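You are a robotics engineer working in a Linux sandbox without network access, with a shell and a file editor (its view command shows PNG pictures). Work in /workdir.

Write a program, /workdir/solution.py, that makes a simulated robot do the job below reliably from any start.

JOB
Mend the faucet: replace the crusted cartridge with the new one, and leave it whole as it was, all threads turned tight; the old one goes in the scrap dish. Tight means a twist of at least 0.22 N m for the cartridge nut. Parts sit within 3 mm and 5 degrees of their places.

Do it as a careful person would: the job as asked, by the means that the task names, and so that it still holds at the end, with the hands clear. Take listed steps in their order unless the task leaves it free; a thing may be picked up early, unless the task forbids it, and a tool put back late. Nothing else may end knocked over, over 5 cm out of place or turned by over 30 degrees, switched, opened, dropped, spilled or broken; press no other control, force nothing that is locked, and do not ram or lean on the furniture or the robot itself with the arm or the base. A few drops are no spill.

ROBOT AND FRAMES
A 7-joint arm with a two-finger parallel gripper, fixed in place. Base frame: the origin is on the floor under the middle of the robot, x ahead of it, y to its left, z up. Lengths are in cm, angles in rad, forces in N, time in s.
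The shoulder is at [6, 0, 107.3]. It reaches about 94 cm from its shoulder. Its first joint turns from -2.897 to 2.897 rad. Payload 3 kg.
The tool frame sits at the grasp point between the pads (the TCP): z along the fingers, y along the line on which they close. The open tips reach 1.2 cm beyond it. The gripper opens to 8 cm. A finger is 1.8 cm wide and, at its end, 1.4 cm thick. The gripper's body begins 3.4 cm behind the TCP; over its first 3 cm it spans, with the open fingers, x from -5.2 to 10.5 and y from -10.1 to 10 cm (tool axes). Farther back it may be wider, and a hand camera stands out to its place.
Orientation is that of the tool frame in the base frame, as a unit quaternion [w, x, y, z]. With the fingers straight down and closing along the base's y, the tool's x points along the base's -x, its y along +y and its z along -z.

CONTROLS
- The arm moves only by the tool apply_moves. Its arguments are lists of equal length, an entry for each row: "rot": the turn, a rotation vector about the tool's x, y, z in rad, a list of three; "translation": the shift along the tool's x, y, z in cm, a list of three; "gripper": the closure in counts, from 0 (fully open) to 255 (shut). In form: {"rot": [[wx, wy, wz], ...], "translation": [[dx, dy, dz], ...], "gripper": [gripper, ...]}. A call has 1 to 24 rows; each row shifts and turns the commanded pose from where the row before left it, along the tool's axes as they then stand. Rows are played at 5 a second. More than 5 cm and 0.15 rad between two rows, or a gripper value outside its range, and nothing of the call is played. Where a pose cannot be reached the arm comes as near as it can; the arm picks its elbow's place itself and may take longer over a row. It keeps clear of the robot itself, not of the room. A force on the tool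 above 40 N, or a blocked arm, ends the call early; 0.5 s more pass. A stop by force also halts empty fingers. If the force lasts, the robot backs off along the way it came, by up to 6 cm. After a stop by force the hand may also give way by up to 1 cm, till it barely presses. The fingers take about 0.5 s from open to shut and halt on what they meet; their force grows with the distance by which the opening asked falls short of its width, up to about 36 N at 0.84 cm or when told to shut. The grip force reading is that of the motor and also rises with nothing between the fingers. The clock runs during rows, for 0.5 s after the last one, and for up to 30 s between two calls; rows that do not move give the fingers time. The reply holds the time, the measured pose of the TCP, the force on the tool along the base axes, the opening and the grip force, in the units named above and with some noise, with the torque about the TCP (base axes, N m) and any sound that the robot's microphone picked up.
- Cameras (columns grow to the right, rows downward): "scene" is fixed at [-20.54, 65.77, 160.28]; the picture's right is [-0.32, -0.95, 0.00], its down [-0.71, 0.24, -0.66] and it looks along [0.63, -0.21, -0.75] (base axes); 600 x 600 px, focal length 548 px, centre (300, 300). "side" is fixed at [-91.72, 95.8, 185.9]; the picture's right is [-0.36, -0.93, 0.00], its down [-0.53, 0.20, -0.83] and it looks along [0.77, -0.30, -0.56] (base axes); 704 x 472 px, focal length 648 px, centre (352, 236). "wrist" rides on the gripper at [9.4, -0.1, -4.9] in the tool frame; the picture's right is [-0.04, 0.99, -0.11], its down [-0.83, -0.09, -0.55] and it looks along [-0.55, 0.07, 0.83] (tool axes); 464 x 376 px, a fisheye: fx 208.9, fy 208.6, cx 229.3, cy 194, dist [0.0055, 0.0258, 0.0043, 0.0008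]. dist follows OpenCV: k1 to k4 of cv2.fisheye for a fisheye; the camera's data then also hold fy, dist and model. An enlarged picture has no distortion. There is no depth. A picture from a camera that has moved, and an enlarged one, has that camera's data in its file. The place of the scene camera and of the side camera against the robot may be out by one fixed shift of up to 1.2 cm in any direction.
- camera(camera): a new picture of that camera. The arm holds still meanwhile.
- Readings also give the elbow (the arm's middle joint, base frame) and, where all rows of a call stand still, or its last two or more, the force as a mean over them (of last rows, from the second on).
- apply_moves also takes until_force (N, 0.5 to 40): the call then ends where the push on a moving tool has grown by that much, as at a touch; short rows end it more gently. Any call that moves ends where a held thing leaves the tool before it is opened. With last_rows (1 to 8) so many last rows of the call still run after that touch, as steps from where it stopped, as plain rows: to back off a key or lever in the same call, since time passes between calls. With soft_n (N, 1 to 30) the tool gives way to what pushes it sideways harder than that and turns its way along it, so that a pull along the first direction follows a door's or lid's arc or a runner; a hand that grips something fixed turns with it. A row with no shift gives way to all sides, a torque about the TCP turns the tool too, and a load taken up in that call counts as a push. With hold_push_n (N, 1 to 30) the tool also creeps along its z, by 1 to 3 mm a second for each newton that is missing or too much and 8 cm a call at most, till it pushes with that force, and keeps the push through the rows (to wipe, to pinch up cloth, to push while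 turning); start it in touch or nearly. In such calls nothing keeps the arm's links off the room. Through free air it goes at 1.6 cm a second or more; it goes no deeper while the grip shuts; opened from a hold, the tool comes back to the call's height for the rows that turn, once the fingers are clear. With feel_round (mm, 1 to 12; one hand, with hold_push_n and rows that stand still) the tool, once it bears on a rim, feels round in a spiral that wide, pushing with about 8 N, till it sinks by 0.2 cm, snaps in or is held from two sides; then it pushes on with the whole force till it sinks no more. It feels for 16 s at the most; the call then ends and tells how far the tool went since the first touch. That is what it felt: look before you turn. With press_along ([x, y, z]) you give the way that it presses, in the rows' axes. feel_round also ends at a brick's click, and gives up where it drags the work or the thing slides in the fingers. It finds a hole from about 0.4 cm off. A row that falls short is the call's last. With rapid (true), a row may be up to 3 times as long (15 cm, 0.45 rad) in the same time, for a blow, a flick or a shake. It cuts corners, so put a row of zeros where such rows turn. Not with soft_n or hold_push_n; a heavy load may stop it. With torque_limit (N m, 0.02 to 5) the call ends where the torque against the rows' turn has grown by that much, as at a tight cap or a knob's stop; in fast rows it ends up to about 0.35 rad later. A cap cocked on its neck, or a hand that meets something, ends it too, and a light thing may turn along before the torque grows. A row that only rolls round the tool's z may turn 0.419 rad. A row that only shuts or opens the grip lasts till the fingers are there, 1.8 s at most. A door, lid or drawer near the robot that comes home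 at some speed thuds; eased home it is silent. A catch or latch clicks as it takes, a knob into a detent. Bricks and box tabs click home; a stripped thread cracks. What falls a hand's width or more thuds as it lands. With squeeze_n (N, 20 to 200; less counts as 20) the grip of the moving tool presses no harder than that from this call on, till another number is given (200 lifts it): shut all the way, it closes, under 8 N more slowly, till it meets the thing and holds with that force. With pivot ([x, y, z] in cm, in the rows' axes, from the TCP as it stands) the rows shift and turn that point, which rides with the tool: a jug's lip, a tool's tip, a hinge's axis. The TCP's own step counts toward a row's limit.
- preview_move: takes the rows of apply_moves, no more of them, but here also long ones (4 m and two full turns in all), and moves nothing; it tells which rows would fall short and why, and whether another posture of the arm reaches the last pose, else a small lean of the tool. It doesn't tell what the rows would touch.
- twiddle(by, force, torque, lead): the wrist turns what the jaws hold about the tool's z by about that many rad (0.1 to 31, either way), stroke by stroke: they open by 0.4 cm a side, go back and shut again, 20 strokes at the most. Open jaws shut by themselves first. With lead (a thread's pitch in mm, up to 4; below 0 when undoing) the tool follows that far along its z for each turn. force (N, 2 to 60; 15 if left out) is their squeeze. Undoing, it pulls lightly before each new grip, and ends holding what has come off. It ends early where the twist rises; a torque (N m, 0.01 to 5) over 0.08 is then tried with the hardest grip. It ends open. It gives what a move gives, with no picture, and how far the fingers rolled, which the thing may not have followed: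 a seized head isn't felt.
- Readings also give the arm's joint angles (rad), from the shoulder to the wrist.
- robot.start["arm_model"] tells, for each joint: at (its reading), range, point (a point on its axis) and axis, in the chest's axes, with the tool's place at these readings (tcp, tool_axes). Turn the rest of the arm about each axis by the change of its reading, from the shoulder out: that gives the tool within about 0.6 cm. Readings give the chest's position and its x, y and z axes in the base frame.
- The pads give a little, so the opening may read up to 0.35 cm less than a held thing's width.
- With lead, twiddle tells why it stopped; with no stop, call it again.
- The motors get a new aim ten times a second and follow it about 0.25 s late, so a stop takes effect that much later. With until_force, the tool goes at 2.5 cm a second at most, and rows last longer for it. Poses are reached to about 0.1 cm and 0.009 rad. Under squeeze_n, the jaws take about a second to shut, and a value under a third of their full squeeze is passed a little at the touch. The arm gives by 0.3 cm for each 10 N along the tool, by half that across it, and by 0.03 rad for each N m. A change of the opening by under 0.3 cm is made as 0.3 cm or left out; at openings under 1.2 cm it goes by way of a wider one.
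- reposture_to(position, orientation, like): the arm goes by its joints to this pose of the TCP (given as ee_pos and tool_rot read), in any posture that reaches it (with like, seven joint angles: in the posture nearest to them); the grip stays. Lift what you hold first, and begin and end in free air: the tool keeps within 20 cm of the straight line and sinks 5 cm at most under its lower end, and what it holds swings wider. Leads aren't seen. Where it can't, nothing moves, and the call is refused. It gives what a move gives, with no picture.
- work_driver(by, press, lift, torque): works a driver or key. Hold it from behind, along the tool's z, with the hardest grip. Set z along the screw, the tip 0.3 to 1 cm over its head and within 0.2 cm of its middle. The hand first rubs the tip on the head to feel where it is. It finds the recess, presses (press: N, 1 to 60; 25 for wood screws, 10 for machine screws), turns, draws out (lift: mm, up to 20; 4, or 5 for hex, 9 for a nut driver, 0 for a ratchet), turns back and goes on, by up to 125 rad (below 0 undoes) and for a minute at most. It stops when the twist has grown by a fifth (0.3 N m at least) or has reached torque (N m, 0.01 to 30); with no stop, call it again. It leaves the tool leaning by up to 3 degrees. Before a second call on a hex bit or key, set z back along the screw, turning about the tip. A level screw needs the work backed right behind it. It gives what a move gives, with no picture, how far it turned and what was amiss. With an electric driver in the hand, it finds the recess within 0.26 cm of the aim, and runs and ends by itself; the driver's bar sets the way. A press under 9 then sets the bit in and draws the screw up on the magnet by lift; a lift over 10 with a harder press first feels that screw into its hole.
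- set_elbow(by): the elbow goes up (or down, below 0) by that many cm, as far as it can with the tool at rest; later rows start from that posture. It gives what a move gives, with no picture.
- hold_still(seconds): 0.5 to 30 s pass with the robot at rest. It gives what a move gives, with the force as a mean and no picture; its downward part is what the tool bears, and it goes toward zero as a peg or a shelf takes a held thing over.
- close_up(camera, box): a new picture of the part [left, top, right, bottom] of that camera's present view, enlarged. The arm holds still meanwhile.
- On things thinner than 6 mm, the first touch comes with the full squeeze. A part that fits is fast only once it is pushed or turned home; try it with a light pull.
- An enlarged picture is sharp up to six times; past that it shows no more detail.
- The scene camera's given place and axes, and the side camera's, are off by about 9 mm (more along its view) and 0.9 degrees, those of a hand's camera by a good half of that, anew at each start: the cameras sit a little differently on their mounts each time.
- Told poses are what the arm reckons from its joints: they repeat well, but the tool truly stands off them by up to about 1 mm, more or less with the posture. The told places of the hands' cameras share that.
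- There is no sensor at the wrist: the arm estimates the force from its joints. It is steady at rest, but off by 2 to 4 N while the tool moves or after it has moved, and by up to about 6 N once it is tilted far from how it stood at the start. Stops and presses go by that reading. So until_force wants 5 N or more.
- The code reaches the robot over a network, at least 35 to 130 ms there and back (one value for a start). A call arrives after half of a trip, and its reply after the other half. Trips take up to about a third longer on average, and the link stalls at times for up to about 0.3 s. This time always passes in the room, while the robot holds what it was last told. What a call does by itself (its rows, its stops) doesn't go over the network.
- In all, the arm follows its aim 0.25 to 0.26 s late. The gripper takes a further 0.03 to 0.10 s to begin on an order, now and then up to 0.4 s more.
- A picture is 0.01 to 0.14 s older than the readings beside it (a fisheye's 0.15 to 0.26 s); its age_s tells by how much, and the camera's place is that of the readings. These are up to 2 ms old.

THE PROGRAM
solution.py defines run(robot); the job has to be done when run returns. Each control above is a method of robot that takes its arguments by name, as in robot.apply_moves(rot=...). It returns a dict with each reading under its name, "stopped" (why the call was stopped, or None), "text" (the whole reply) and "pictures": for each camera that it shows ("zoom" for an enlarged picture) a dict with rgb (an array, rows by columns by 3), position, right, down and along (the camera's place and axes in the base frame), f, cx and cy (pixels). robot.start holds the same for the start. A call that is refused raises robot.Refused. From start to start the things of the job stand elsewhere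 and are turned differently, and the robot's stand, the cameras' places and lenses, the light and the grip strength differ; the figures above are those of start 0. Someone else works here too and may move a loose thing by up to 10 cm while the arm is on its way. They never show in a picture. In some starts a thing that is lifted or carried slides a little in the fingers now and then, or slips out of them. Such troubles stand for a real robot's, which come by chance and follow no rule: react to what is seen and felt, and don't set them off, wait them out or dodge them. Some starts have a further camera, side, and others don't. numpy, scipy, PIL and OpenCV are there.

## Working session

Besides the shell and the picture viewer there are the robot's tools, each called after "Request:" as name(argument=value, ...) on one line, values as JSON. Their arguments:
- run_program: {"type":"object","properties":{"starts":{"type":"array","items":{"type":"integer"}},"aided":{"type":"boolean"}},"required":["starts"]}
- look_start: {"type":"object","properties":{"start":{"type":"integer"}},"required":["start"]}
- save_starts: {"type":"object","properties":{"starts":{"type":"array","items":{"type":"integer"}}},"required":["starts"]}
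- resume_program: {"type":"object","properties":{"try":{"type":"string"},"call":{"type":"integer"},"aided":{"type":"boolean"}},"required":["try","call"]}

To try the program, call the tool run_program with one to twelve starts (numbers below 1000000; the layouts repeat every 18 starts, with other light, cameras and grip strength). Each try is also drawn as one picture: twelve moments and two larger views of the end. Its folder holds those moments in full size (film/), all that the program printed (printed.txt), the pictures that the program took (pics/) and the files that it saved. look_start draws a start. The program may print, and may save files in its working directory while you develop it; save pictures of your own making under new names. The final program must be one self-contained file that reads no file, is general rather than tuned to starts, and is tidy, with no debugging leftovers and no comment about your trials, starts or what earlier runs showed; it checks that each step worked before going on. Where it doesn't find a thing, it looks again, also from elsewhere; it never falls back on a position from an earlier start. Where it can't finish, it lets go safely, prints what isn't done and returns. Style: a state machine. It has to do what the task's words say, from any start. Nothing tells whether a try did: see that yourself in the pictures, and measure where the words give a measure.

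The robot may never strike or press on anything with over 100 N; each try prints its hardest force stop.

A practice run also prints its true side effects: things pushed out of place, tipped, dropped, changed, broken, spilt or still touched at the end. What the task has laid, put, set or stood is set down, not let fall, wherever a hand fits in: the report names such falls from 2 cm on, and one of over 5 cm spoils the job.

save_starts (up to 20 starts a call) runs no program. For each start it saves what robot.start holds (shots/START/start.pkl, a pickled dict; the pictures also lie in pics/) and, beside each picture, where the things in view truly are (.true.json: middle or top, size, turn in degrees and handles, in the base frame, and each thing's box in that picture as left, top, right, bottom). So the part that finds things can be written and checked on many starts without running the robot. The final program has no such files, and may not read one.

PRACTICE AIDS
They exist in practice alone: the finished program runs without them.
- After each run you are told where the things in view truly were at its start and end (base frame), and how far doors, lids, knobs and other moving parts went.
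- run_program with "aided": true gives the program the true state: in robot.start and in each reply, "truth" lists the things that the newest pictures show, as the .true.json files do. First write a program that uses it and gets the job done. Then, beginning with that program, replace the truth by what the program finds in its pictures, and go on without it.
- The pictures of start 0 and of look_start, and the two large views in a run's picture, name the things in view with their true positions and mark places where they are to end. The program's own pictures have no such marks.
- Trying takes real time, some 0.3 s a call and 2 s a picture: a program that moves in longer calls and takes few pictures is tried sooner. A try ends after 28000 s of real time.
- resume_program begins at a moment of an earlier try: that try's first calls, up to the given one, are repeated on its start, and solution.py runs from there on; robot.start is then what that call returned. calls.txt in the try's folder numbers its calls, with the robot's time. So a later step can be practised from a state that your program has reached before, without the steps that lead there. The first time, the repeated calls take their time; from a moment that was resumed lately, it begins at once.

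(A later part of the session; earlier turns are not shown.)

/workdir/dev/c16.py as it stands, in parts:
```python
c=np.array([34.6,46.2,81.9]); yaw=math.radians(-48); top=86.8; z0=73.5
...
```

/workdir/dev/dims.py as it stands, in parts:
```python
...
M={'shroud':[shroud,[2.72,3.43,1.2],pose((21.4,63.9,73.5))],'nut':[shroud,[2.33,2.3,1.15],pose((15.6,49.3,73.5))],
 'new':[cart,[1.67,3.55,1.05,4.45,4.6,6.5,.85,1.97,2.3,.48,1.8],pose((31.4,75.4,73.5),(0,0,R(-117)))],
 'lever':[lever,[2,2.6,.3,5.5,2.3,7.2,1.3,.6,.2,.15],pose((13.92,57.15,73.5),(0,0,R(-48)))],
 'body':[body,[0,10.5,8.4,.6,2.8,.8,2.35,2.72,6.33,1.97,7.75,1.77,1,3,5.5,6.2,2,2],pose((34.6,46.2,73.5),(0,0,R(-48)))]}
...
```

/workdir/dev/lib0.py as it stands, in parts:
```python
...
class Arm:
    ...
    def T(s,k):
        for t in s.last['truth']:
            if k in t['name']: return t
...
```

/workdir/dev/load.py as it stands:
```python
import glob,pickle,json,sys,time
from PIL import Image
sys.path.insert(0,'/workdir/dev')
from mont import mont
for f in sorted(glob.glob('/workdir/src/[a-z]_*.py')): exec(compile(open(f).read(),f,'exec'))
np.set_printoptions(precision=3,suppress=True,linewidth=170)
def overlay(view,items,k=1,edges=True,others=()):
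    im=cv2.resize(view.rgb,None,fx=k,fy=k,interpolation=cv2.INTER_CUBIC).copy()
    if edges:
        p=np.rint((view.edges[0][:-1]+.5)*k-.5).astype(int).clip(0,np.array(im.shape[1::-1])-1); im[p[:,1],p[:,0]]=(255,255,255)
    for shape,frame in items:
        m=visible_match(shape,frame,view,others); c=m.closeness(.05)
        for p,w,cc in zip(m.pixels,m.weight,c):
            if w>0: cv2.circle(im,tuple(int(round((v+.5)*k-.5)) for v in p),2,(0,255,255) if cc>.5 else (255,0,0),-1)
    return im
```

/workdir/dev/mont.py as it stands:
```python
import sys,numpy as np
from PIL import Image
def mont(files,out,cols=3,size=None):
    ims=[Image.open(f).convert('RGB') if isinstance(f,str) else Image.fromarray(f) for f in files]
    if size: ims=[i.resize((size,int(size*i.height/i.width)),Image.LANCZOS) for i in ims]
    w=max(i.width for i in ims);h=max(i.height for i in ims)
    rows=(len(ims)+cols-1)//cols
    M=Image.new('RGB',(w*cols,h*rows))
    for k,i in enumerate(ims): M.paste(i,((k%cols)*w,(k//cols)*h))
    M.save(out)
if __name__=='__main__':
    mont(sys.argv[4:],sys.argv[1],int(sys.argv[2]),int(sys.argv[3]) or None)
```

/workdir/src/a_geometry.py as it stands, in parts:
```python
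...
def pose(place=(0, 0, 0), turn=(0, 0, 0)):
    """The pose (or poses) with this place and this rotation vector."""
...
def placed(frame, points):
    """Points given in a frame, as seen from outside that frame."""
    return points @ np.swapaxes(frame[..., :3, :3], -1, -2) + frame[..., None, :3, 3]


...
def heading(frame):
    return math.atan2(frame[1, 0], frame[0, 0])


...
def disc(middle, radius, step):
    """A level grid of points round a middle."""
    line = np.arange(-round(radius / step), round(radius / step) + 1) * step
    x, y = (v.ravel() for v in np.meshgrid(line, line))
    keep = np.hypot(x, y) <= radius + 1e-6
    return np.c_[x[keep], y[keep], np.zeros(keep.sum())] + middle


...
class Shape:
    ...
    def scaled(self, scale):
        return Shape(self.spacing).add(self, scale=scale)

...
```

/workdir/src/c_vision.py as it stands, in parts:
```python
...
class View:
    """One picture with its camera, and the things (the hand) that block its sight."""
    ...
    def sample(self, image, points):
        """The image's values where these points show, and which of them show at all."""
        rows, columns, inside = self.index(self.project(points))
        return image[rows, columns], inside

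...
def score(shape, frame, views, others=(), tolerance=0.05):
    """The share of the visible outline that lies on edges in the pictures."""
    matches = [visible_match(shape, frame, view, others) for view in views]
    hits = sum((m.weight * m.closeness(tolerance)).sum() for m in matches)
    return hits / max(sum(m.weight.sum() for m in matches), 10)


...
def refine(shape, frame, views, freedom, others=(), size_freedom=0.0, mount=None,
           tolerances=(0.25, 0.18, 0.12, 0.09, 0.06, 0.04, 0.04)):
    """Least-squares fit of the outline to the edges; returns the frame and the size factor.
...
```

View /workdir/dev/m0.png

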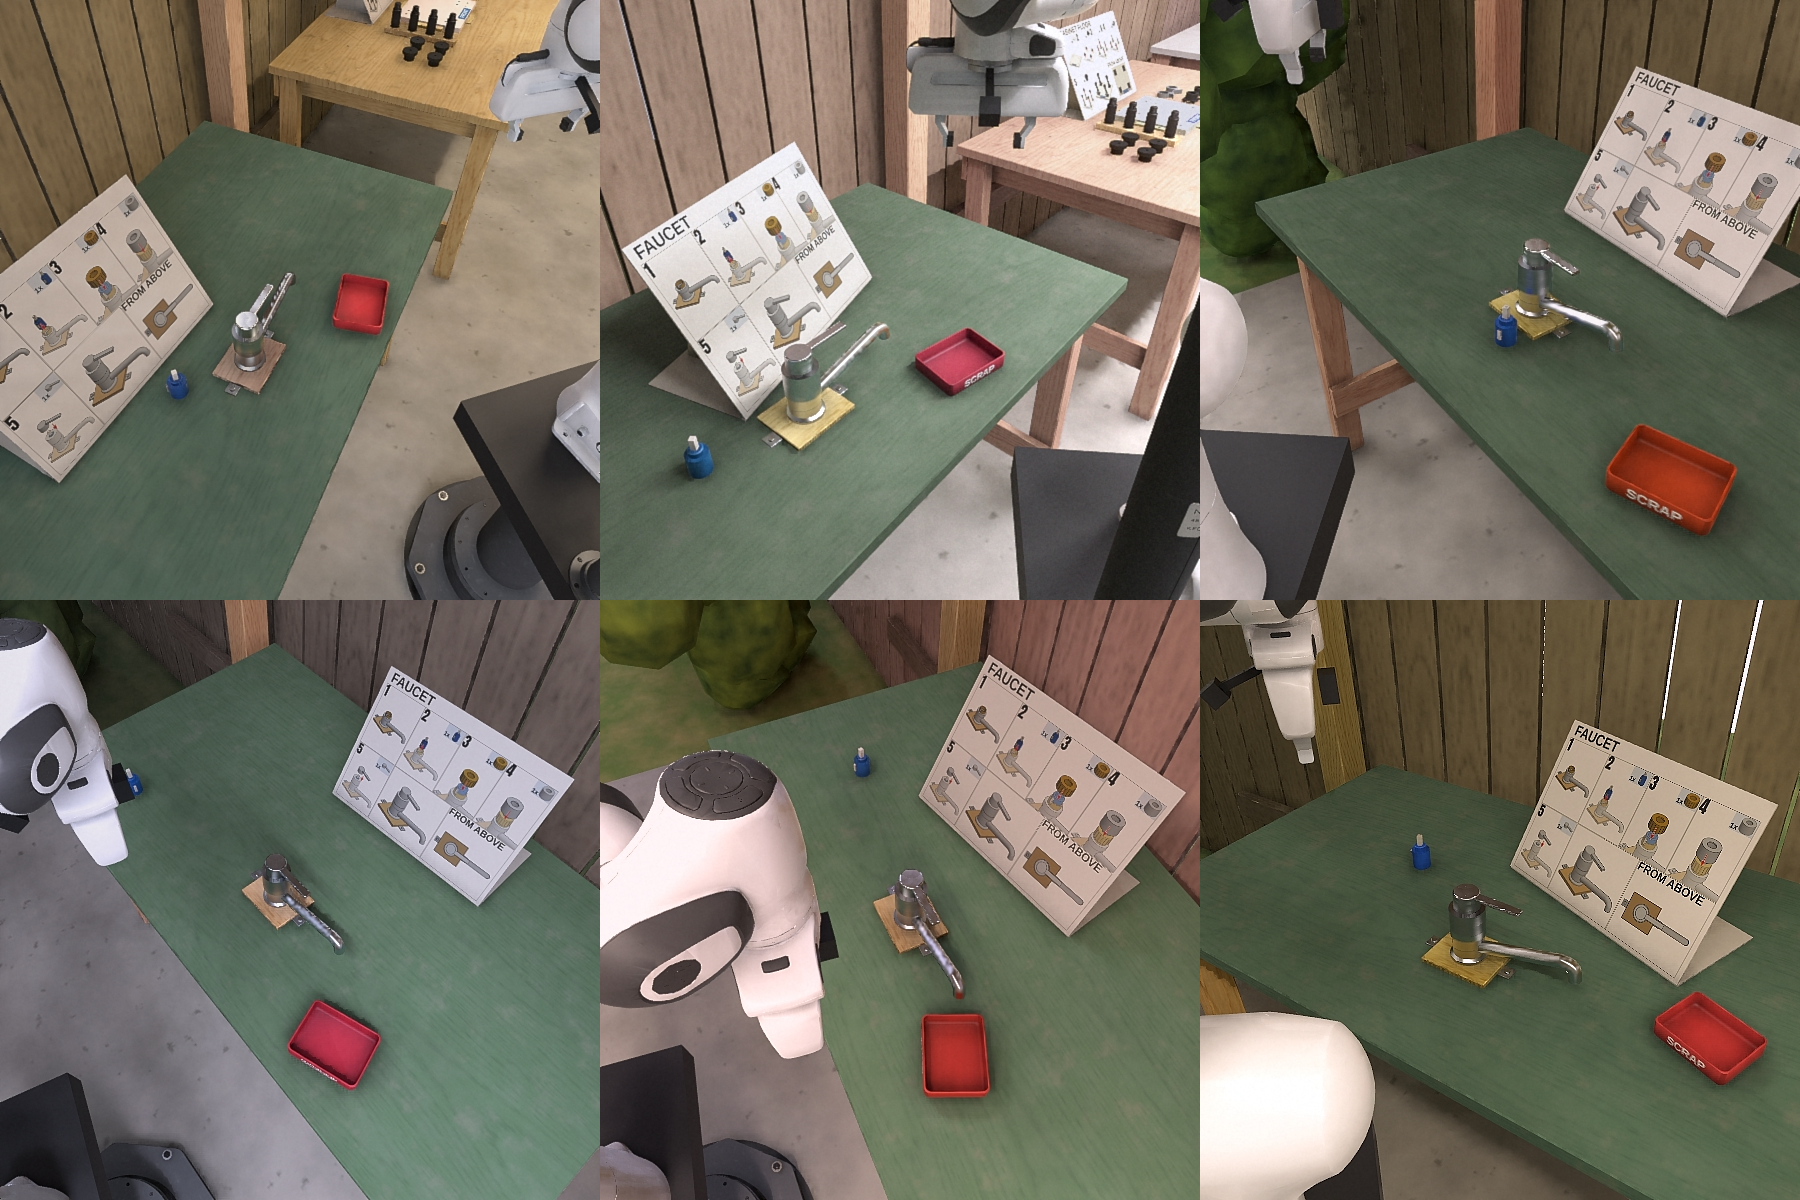

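View /workdir/dev/a.png

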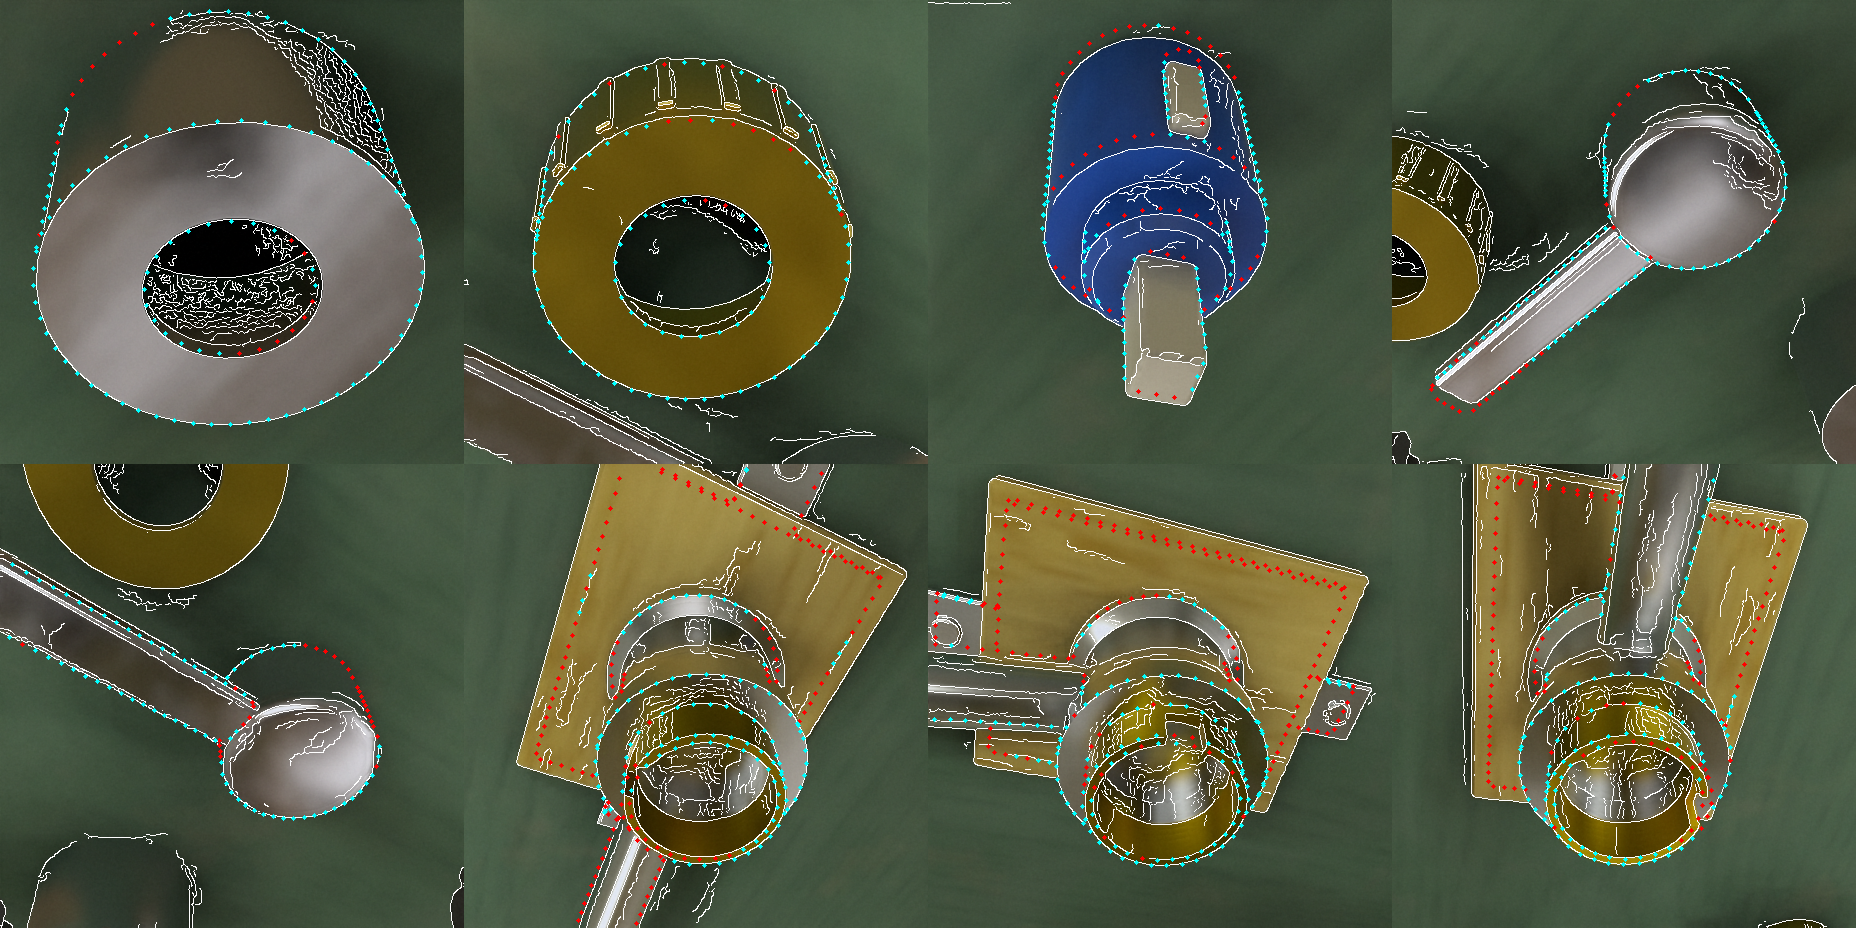

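```bash
cd /workdir && cat > dev/fitdims.py <<'EOF'
__name__='x'
exec(open('/workdir/dev/dims.py').read())
f,d,F=M['shroud']
F,_=refine(f(d).scaled(S),F,V['shroud'],(.05,.05,0,0,0,0),mount=mount,tolerances=(.6,.5,.4,.3,.2,.15,.1,.06,.04)); M['shroud'][2]=F
M['body'][1][:6]=[0,11.5,9.3,.8,2.9,.9]; M['body'][1][15]=6.8
def fit(k,rounds=((.15,.12),(.08,.06),(.04,.04),(.02,.03),(.01,.025))):
    f,d,F=M[k]
    for step,tol in rounds:
        F,_=refine(f(d).scaled(S),F,V[k],(.3,.3,0,0,0,.1),tolerances=(tol*1.5,tol,tol))
        best=score(f(d).scaled(S),F,V[k],tolerance=tol)
        for i in range(len(d)):
            for sg in (1,-1):
                for n in range(3):
                    e=list(d); e[i]+=sg*step
                    s=score(f(e).scaled(S),F,V[k],tolerance=tol)
                    if s>best+1e-3: best,d=s,e
                    else: break
    M[k][1:]=d,F
    print(k,np.round(d,2).tolist(),F[:3,3],round(math.degrees(heading(F)),1),round(score(f(d).scaled(S),F,V[k]),2))
for k in M: fit(k)
mont([overlay(V[k][i],[(M[k][0](M[k][1]).scaled(S),M[k][2])]) for k,i in (('new',1),('nut',1),('new',0),('lever',0),('lever',1),('body',0),('body',1),('body',2))],'dev/a.png',4)
mont([overlay(v,[(M['body'][0](M['body'][1]).scaled(S),M['body'][2])],2,edges=False) for v in V['wide']]+[V['hand'][0].rgb],'dev/m1.png',2)
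EOF
time python3 dev/fitdims.py
```

```text
shroud [2.72, 3.42, 1.27] [21.433 63.935 73.5  ] 0.0 0.92
nut [2.36, 2.29, 1.17] [15.555 49.281 73.5  ] -0.1 0.93
new [1.66, 3.62, 1.09, 4.43, 4.51, 6.48, 0.85, 1.97, 2.38, 0.56, 1.72] [31.57  75.372 73.5  ] -117.6 0.93
lever [2.01, 2.58, 0.3, 5.11, 2.23, 7.54, 1.34, 0.48, 0.02, 0.15] [13.922 57.149 73.5  ] -47.8 0.81
body [0.0, 11.46, 9.55, 0.73, 2.92, 1.26, 2.45, 2.72, 6.31, 1.95, 7.71, 1.95, 0.99, 3.38, 5.5, 6.76, 2.0, 2.15] [34.593 46.241 73.5  ] -47.8 0.86
real	0m6.247s
user	0m6.148s
sys	0m0.299s
```

View /workdir/dev/a.png

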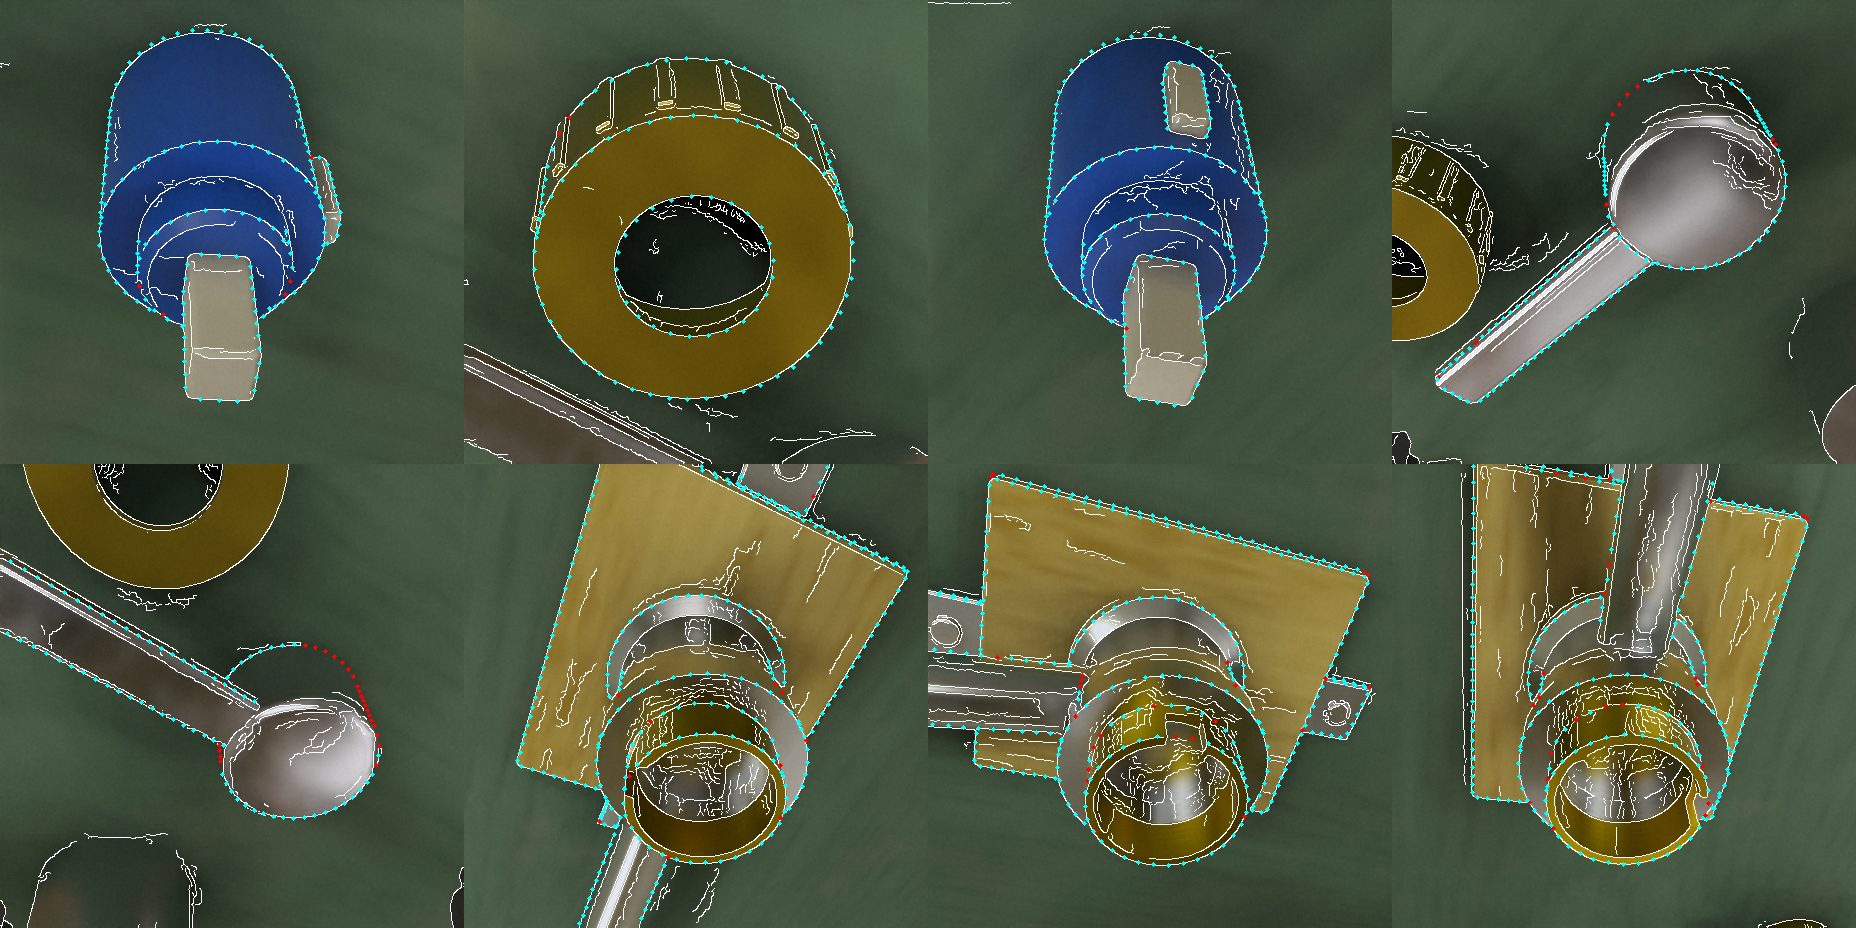

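View /workdir/dev/m1.png

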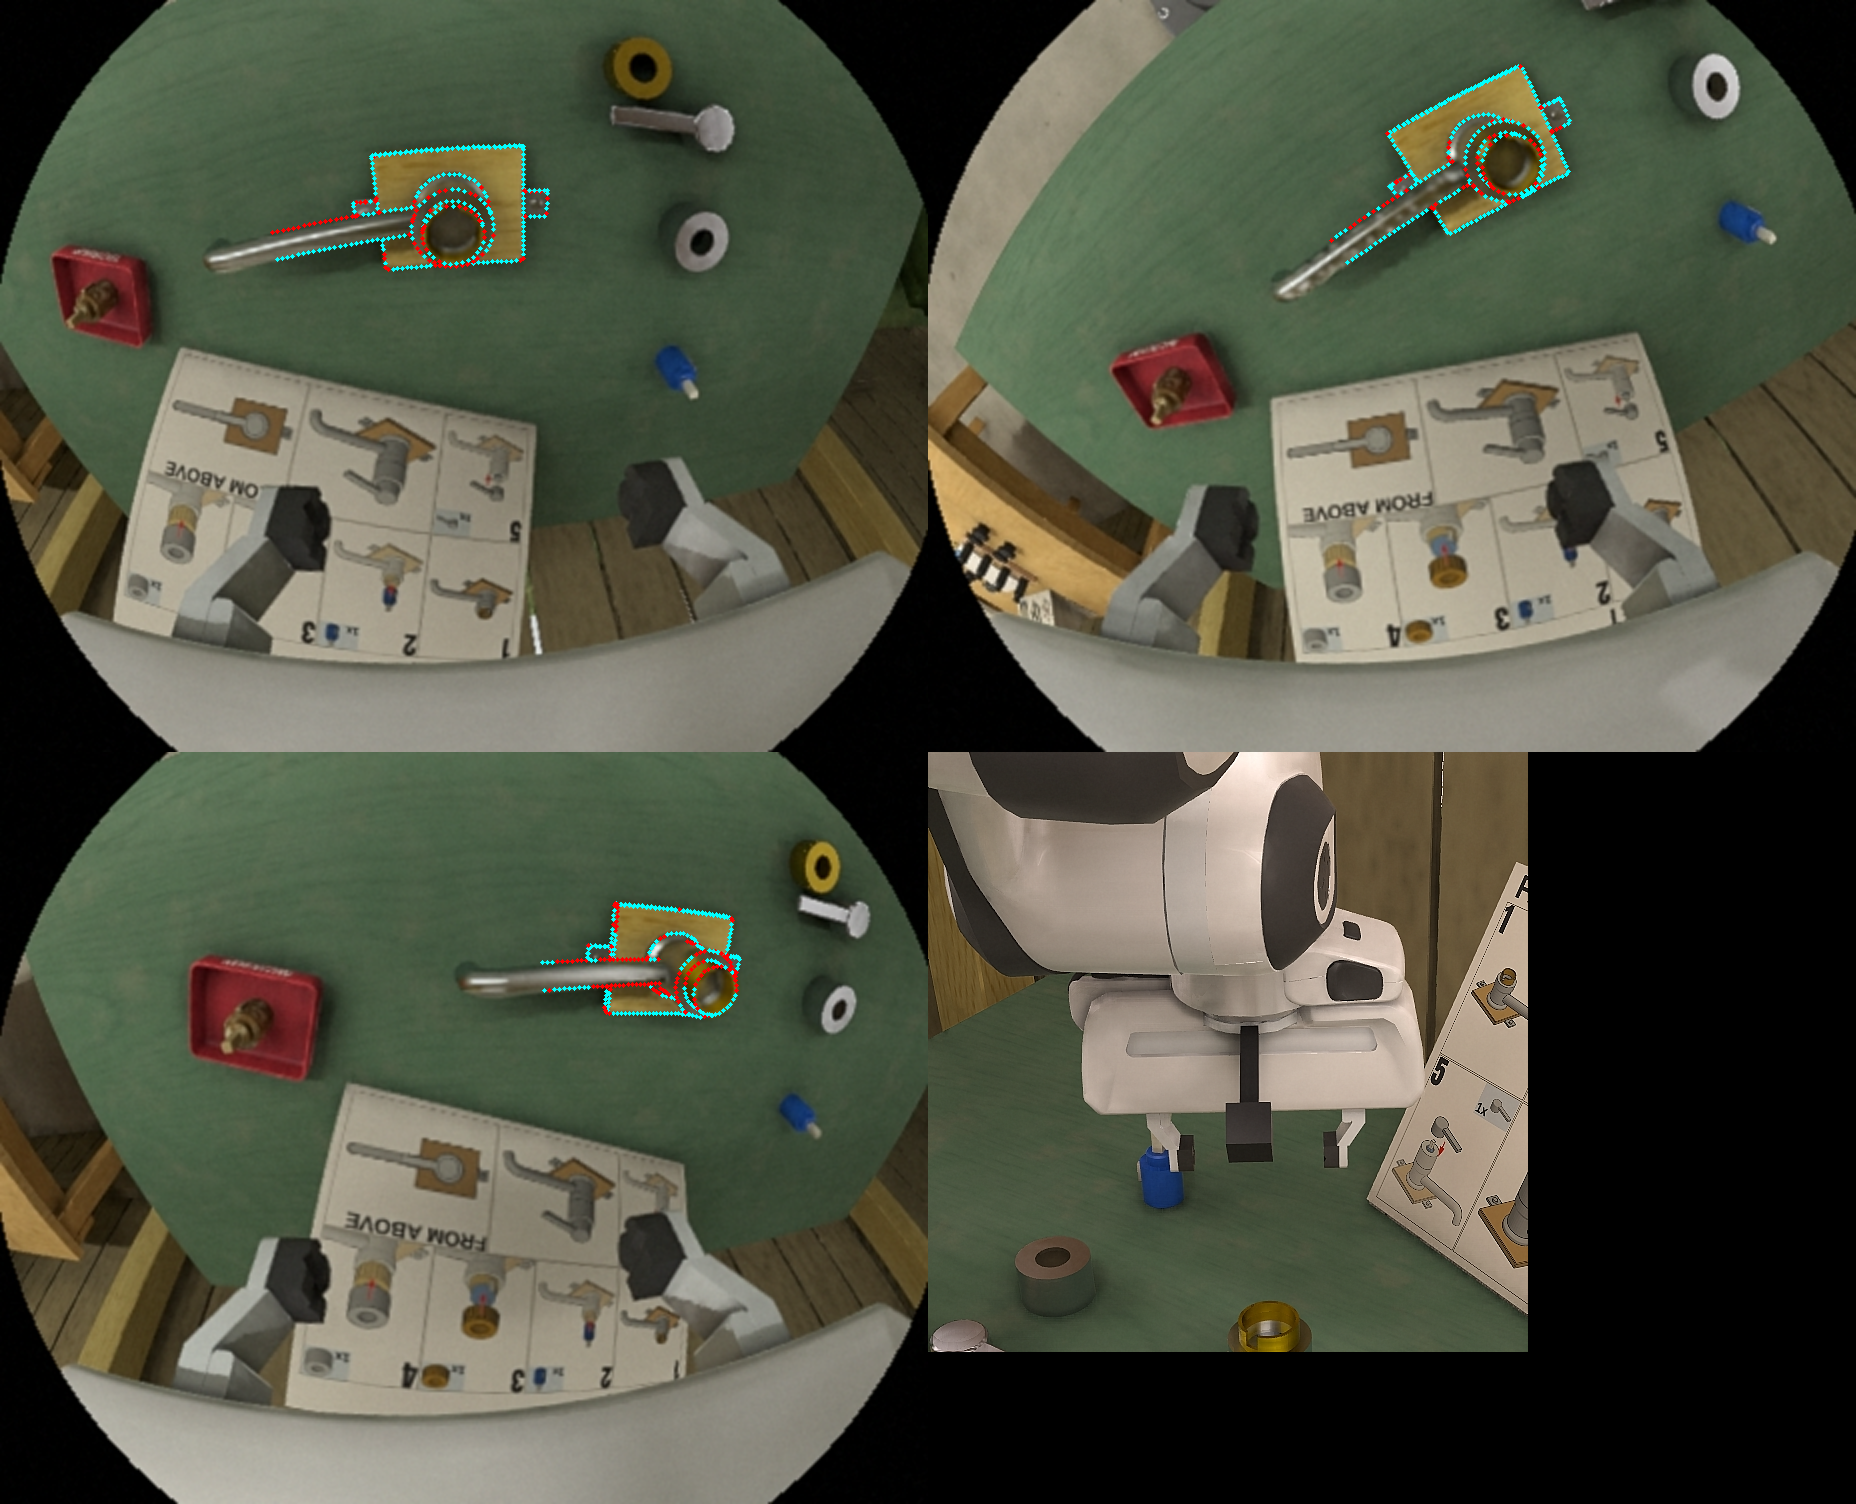

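```bash
cd /workdir && cat > dev/col.py <<'EOF'
exec(open('/workdir/dev/load.py').read())
import os
ims=[]
for s in sorted(map(int,os.listdir('shots'))):
    st=pickle.load(open(f'shots/{s}/start.pkl','rb')); T={}
    for f in glob.glob(f'shots/{s}/pics/*.true.json'):
        for t in json.load(open(f))['things']: T[t['name']]=t
    v=View(st['pictures']['scene'])
    l=np.log(cv2.GaussianBlur(v.rgb.astype('f4'),(0,0),1.2)+8); c=l[...,[0,2]]-l[...,1:2]
    g=c[(c<-.03).all(-1)&(c[...,1]>-.6)]
    H,e=np.histogramdd(g,bins=[np.arange(-1,0.01,.02)]*2); H=ndimage.gaussian_filter(H,1); i=np.unravel_index(H.argmax(),H.shape); m=np.array(i)*.02-.99
    d=c-m
    y=math.radians(T['faucet lever']['yaw']); z=T['faucet scrap']['top'][2]-.4
    at=lambda P: np.median(v.sample(d,P)[0],0)
    F=pose((*T['faucet shroud']['centre'][:2],z),(0,0,y))
    print(s,list(st['pictures']),'ee',st['ee_pos'],'F',F[:3,3],round(math.degrees(y)),'L',T['faucet lever']['size'][0],'dish',T['faucet scrap']['size'],'tab',m,'board',at(placed(F,np.array([[x,yy,.8] for x in(-4.5,-3,3,4.5) for yy in (-3.5,3.5)]))).round(2),'dish',at(disc(T['faucet scrap']['top'],2,1)).round(2), [ (t['size'],t['yaw']) for k,t in T.items() if 'leaf' in k])
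    o=v.rgb.copy(); o[np.linalg.norm(d,axis=-1)<.1]=(0,255,0); o[(d[...,0]>1.0)]=(255,0,255); o[(d[...,1]>.5)&(d[...,0]<0)]=(0,255,255); ims.append(o)
mont(ims[:24],'dev/m0.png',6,330)
print(st['arm_model'])
EOF
python3 dev/col.py; grep -h "leaflet" runs/014*/printed.txt | cut -c1-40; python3 - <<'EOF'
import pickle
D=pickle.load(open('/workdir/runs/017_start16/dims.pkl','rb'))
for tag,p,t in D:
    if tag=='wide':
        for x in t: print(x)
        break
EOF
```

```text
0 ['scene', 'wrist', 'side'] ee [37.87, 6.25, 113.41] F [36.  55.1 73.8] -43 L 11.1 dish [11.2, 8.3] tab [-0.17 -0.15] board [0.1 0. ] dish [1.28 0.18] []
1 ['scene', 'wrist', 'side'] ee [47.92, 7.74, 106.89] F [57.5  9.1 73.7] -97 L 11.4 dish [11.3, 8.4] tab [-0.23 -0.17] board [ 0.3  -0.16] dish [ 1.13 -0.09] [([41.5, 19.0, 26.2], -100.0)]
2 ['scene', 'wrist', 'side'] ee [36.54, 13.78, 106.16] F [48.3 56.5 74.4] -47 L 11.1 dish [11.2, 8.0] tab [-0.05 -0.19] board [ 0.24 -0.05] dish [ 1.21 -0.01] []
3 ['scene', 'wrist', 'side'] ee [46.5, 26.68, 107.78] F [30.4 71.5 74.4] -41 L 11.0 dish [11.0, 8.2] tab [-0.09 -0.17] board [ 0.06 -0.01] dish [0.84 0.04] []
4 ['scene', 'wrist', 'side'] ee [37.18, 28.14, 111.17] F [20.8 52.5 73.3] -36 L 11.0 dish [11.0, 8.0] tab [-0.11 -0.15] board [ 0.22 -0.18] dish [1.01 0.37] []
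5 ['scene', 'wrist', 'side'] ee [7.12, 50.73, 104.74] F [37.1 64.  74.5] -51 L 11.4 dish [10.9, 8.5] tab [-0.25 -0.13] board [ 0.34 -0.13] dish [1.28 0.01] []
6 ['scene', 'wrist', 'side'] ee [17.12, 51.68, 108.73] F [26.6 61.  74.2] -37 L 11.2 dish [11.4, 8.6] tab [-0.15 -0.15] board [0.36 0.01] dish [ 1.16 -0.18] [([41.3, 19.0, 26.1], -39.0)]
7 ['scene', 'wrist', 'side'] ee [-2.03, 38.93, 113.46] F [26.  54.  73.4] -49 L 11.0 dish [11.0, 8.5] tab [-0.05 -0.17] board [ 0.18 -0.03] dish [0.62 0.2 ] []
8 ['scene', 'wrist', 'side'] ee [0.77, 44.86, 103.46] F [37.3 60.7 73.2] -2 L 10.9 dish [11.2, 8.1] tab [-0.11 -0.19] board [ 0.25 -0.05] dish [ 1.1  -0.15] []
9 ['scene', 'wrist', 'side'] ee [46.3, 11.2, 103.39] F [34.7 62.3 74.1] -41 L 11.5 dish [11.0, 8.5] tab [-0.13 -0.15] board [ 0.2  -0.02] dish [0.44 0.02] []
10 ['scene', 'wrist', 'side'] ee [7.18, 53.5, 110.54] F [38.5 50.8 73.1] -49 L 10.9 dish [11.1, 8.2] tab [-0.13 -0.21] board [0.16 0.03] dish [ 1.15 -0.43] []
11 ['scene', 'wrist', 'side'] ee [37.97, 39.65, 107.04] F [61.6 36.8 74.9] -76 L 10.8 dish [11.4, 8.5] tab [-0.19 -0.13] board [ 0.29 -0.01] dish [1.39 0.48] []
12 ['scene', 'wrist', 'side'] ee [13.76, 36.04, 110.14] F [34.1 54.3 74.8] -45 L 11.1 dish [10.8, 8.0] tab [-0.13 -0.05] board [ 0.23 -0.15] dish [ 0.96 -0.46] []
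13 ['scene', 'wrist', 'side'] ee [48.41, 26.69, 106.16] F [16.6 59.7 73.8] -32 L 11.1 dish [11.5, 8.0] tab [-0.09 -0.25] board [ 0.31 -0.  ] dish [1.08 0.4 ] []
14 ['scene', 'wrist', 'side'] ee [37.46, 10.67, 108.25] F [58.1 33.6 74. ] -82 L 11.3 dish [11.0, 8.4] tab [-0.11 -0.23] board [0.18 0.03] dish [1.27 0.13] []
15 ['scene', 'wrist', 'side'] ee [33.68, 16.93, 112.31] F [26.  63.5 73.2] -30 L 10.8 dish [11.1, 8.3] tab [-0.07 -0.27] board [ 0.29 -0.21] dish [1.56 0.6 ] []
16 ['scene', 'wrist', 'side'] ee [15.67, 53.19, 110.05] F [34.6 46.2 73.5] -48 L 11.6 dish [10.7, 8.2] tab [-0.15 -0.27] board [ 0.21 -0.09] dish [1.36 0.17] []
17 ['scene', 'wrist', 'side'] ee [31.28, 43.63, 104.13] F [26.  54.  73.4] -44 L 11.1 dish [10.8, 7.9] tab [-0.19 -0.17] board [ 0.2  -0.14] dish [1.21 0.11] [([40.5, 18.6, 25.6], -31.0)]
22 ['scene', 'wrist', 'side'] ee [33.49, 25.0, 113.0] F [20.8 52.5 73.3] -36 L 11.0 dish [11.0, 8.0] tab [-0.13 -0.25] board [0.14 0.  ] dish [1.06 0.12] []
29 ['scene', 'wrist', 'side'] ee [51.01, -5.91, 113.07] F [61.6 36.8 74.9] -76 L 10.8 dish [11.4, 8.5] tab [-0.19 -0.27] board [0.13 0.06] dish [1.06 0.24] []
32 ['scene', 'wrist', 'side'] ee [35.07, 43.57, 107.69] F [58.1 33.6 74. ] -82 L 11.3 dish [11.0, 8.4] tab [-0.13 -0.27] board [ 0.11 -0.01] dish [1.09 0.35] []
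40 ['scene', 'wrist', 'side'] ee [11.47, 41.06, 111.68] F [20.8 52.5 73.3] -36 L 11.0 dish [11.0, 8.0] tab [-0.29 -0.19] board [ 0.15 -0.06] dish [ 1.06 -0.09] []
47 ['scene', 'wrist', 'side'] ee [38.92, 19.68, 113.27] F [61.6 36.8 74.9] -76 L 10.8 dish [11.4, 8.5] tab [-0.27 -0.09] board [ 0.42 -0.04] dish [ 1.08 -0.24] []
50 ['scene', 'wrist', 'side'] ee [12.39, 41.69, 109.39] F [58.1 33.6 74. ] -82 L 11.3 dish [11.0, 8.4] tab [-0.25 -0.17] board [ 0.37 -0.16] dish [ 1.05 -0.44] []
58 ['scene', 'wrist', 'side'] ee [35.85, 20.0, 113.12] F [20.8 52.5 73.3] -36 L 11.0 dish [11.0, 8.0] tab [-0.13 -0.23] board [ 0.34 -0.17] dish [1.02 0.05] []
68 ['scene', 'wrist', 'side'] ee [52.4, 7.64, 108.07] F [58.1 33.6 74. ] -82 L 11.3 dish [11.0, 8.4] tab [-0.11 -0.25] board [ 0.21 -0.2 ] dish [1.01 0.13] []
{'at': [0.15516, -0.23754, 0.00733, 2.3089, 0.00192, 1.07006, 0.16162], 'range': [[-2.86234, 2.86234], [-1.72788, 1.72788], [-2.86234, 2.86234], [0.10472, 3.03687], [-2.86234, 2.86234], [-0.57596, 3.12414], [-3.64774, 2.07694]], 'point': [[6.0, 0.0, 0.0], [6.0, 0.0, 0.0], [-1.35, -1.15, 30.71], [6.56, 0.15, 32.65], [43.72, 6.21, 21.47], [43.72, 6.21, 21.47], [52.41, 7.63, 10.77]], 'axis': [[0.0, 0.0, 1.0], [-0.1545, 0.988, 0.0], [-0.2325, -0.0364, 0.9719], [-0.1616, 0.9869, -0.0017], [0.866, 0.141, -0.4799], [-0.1607, 0.987, 0.0], [0.0003, 0.0, -1.0]], 'slides': [False, False, False, False, False, False, False], 'tcp': [52.41, 7.63, 0.77], 'tool_axes': [[-1.0, 0.0002, -0.0003], [0.0002, 1.0, 0.0], [0.0003, 0.0, -1.0]]}
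leaflet gap 13.4 s 1.027 grip 28.0
leaflet gap 24.5 s 0.982 grip 27.9
leaflet gap 10.4 s 1.0 grip 32.3
leaflet gap 23.5 s 0.991 grip 27.8
leaflet gap 7.3 s 0.991 grip 26.7
leaflet gap 9.3 s 1.027 grip 29.4
leaflet gap 12.5 s 1.009 grip 31.8
leaflet gap 13.4 s 0.991 grip 30.7
leaflet gap 10.5 s 0.982 grip 24.6
leaflet gap 21.5 s 1.036 grip 28.2
{'name': 'new cartridge', 'centre': [31.4, 75.4, 76.9], 'size': [3.5, 3.8, 6.8], 'yaw': -117.0, 'tilt': 0, 'foot_top_z': [73.5, 80.3]}
{'name': 'cartridge nut', 'centre': [15.6, 49.3, 74.7], 'size': [5.1, 5.1, 2.4], 'yaw': -162.0, 'tilt': 0, 'foot_top_z': [73.5, 75.9]}
{'name': 'faucet shroud', 'centre': [21.4, 63.9, 75.3], 'size': [5.7, 5.7, 3.6], 'yaw': -48.0, 'tilt': 0, 'foot_top_z': [73.5, 77.1]}
{'name': 'faucet lever', 'centre': [16.4, 54.4, 74.9], 'size': [11.6, 4.2, 2.8], 'yaw': -48.0, 'tilt': 0, 'foot_top_z': [73.5, 76.3]}
{'name': 'crusted cartridge', 'centre': [62.3, 20.0, 77.3], 'size': [3.5, 3.8, 6.8], 'yaw': -48.0, 'tilt': 0, 'foot_top_z': [73.9, 80.7]}
{'name': 'faucet scrap', 'top': [62.2, 20.0, 73.9], 'size': [10.7, 8.2], 'yaw': -68.0}
{'name': 'leaflet', 'centre': [64.6, 53.9, 86.7], 'size': [41.7, 19.1, 26.3], 'yaw': -68.0, 'tilt': 0, 'foot_top_z': [73.5, 99.9]}
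```

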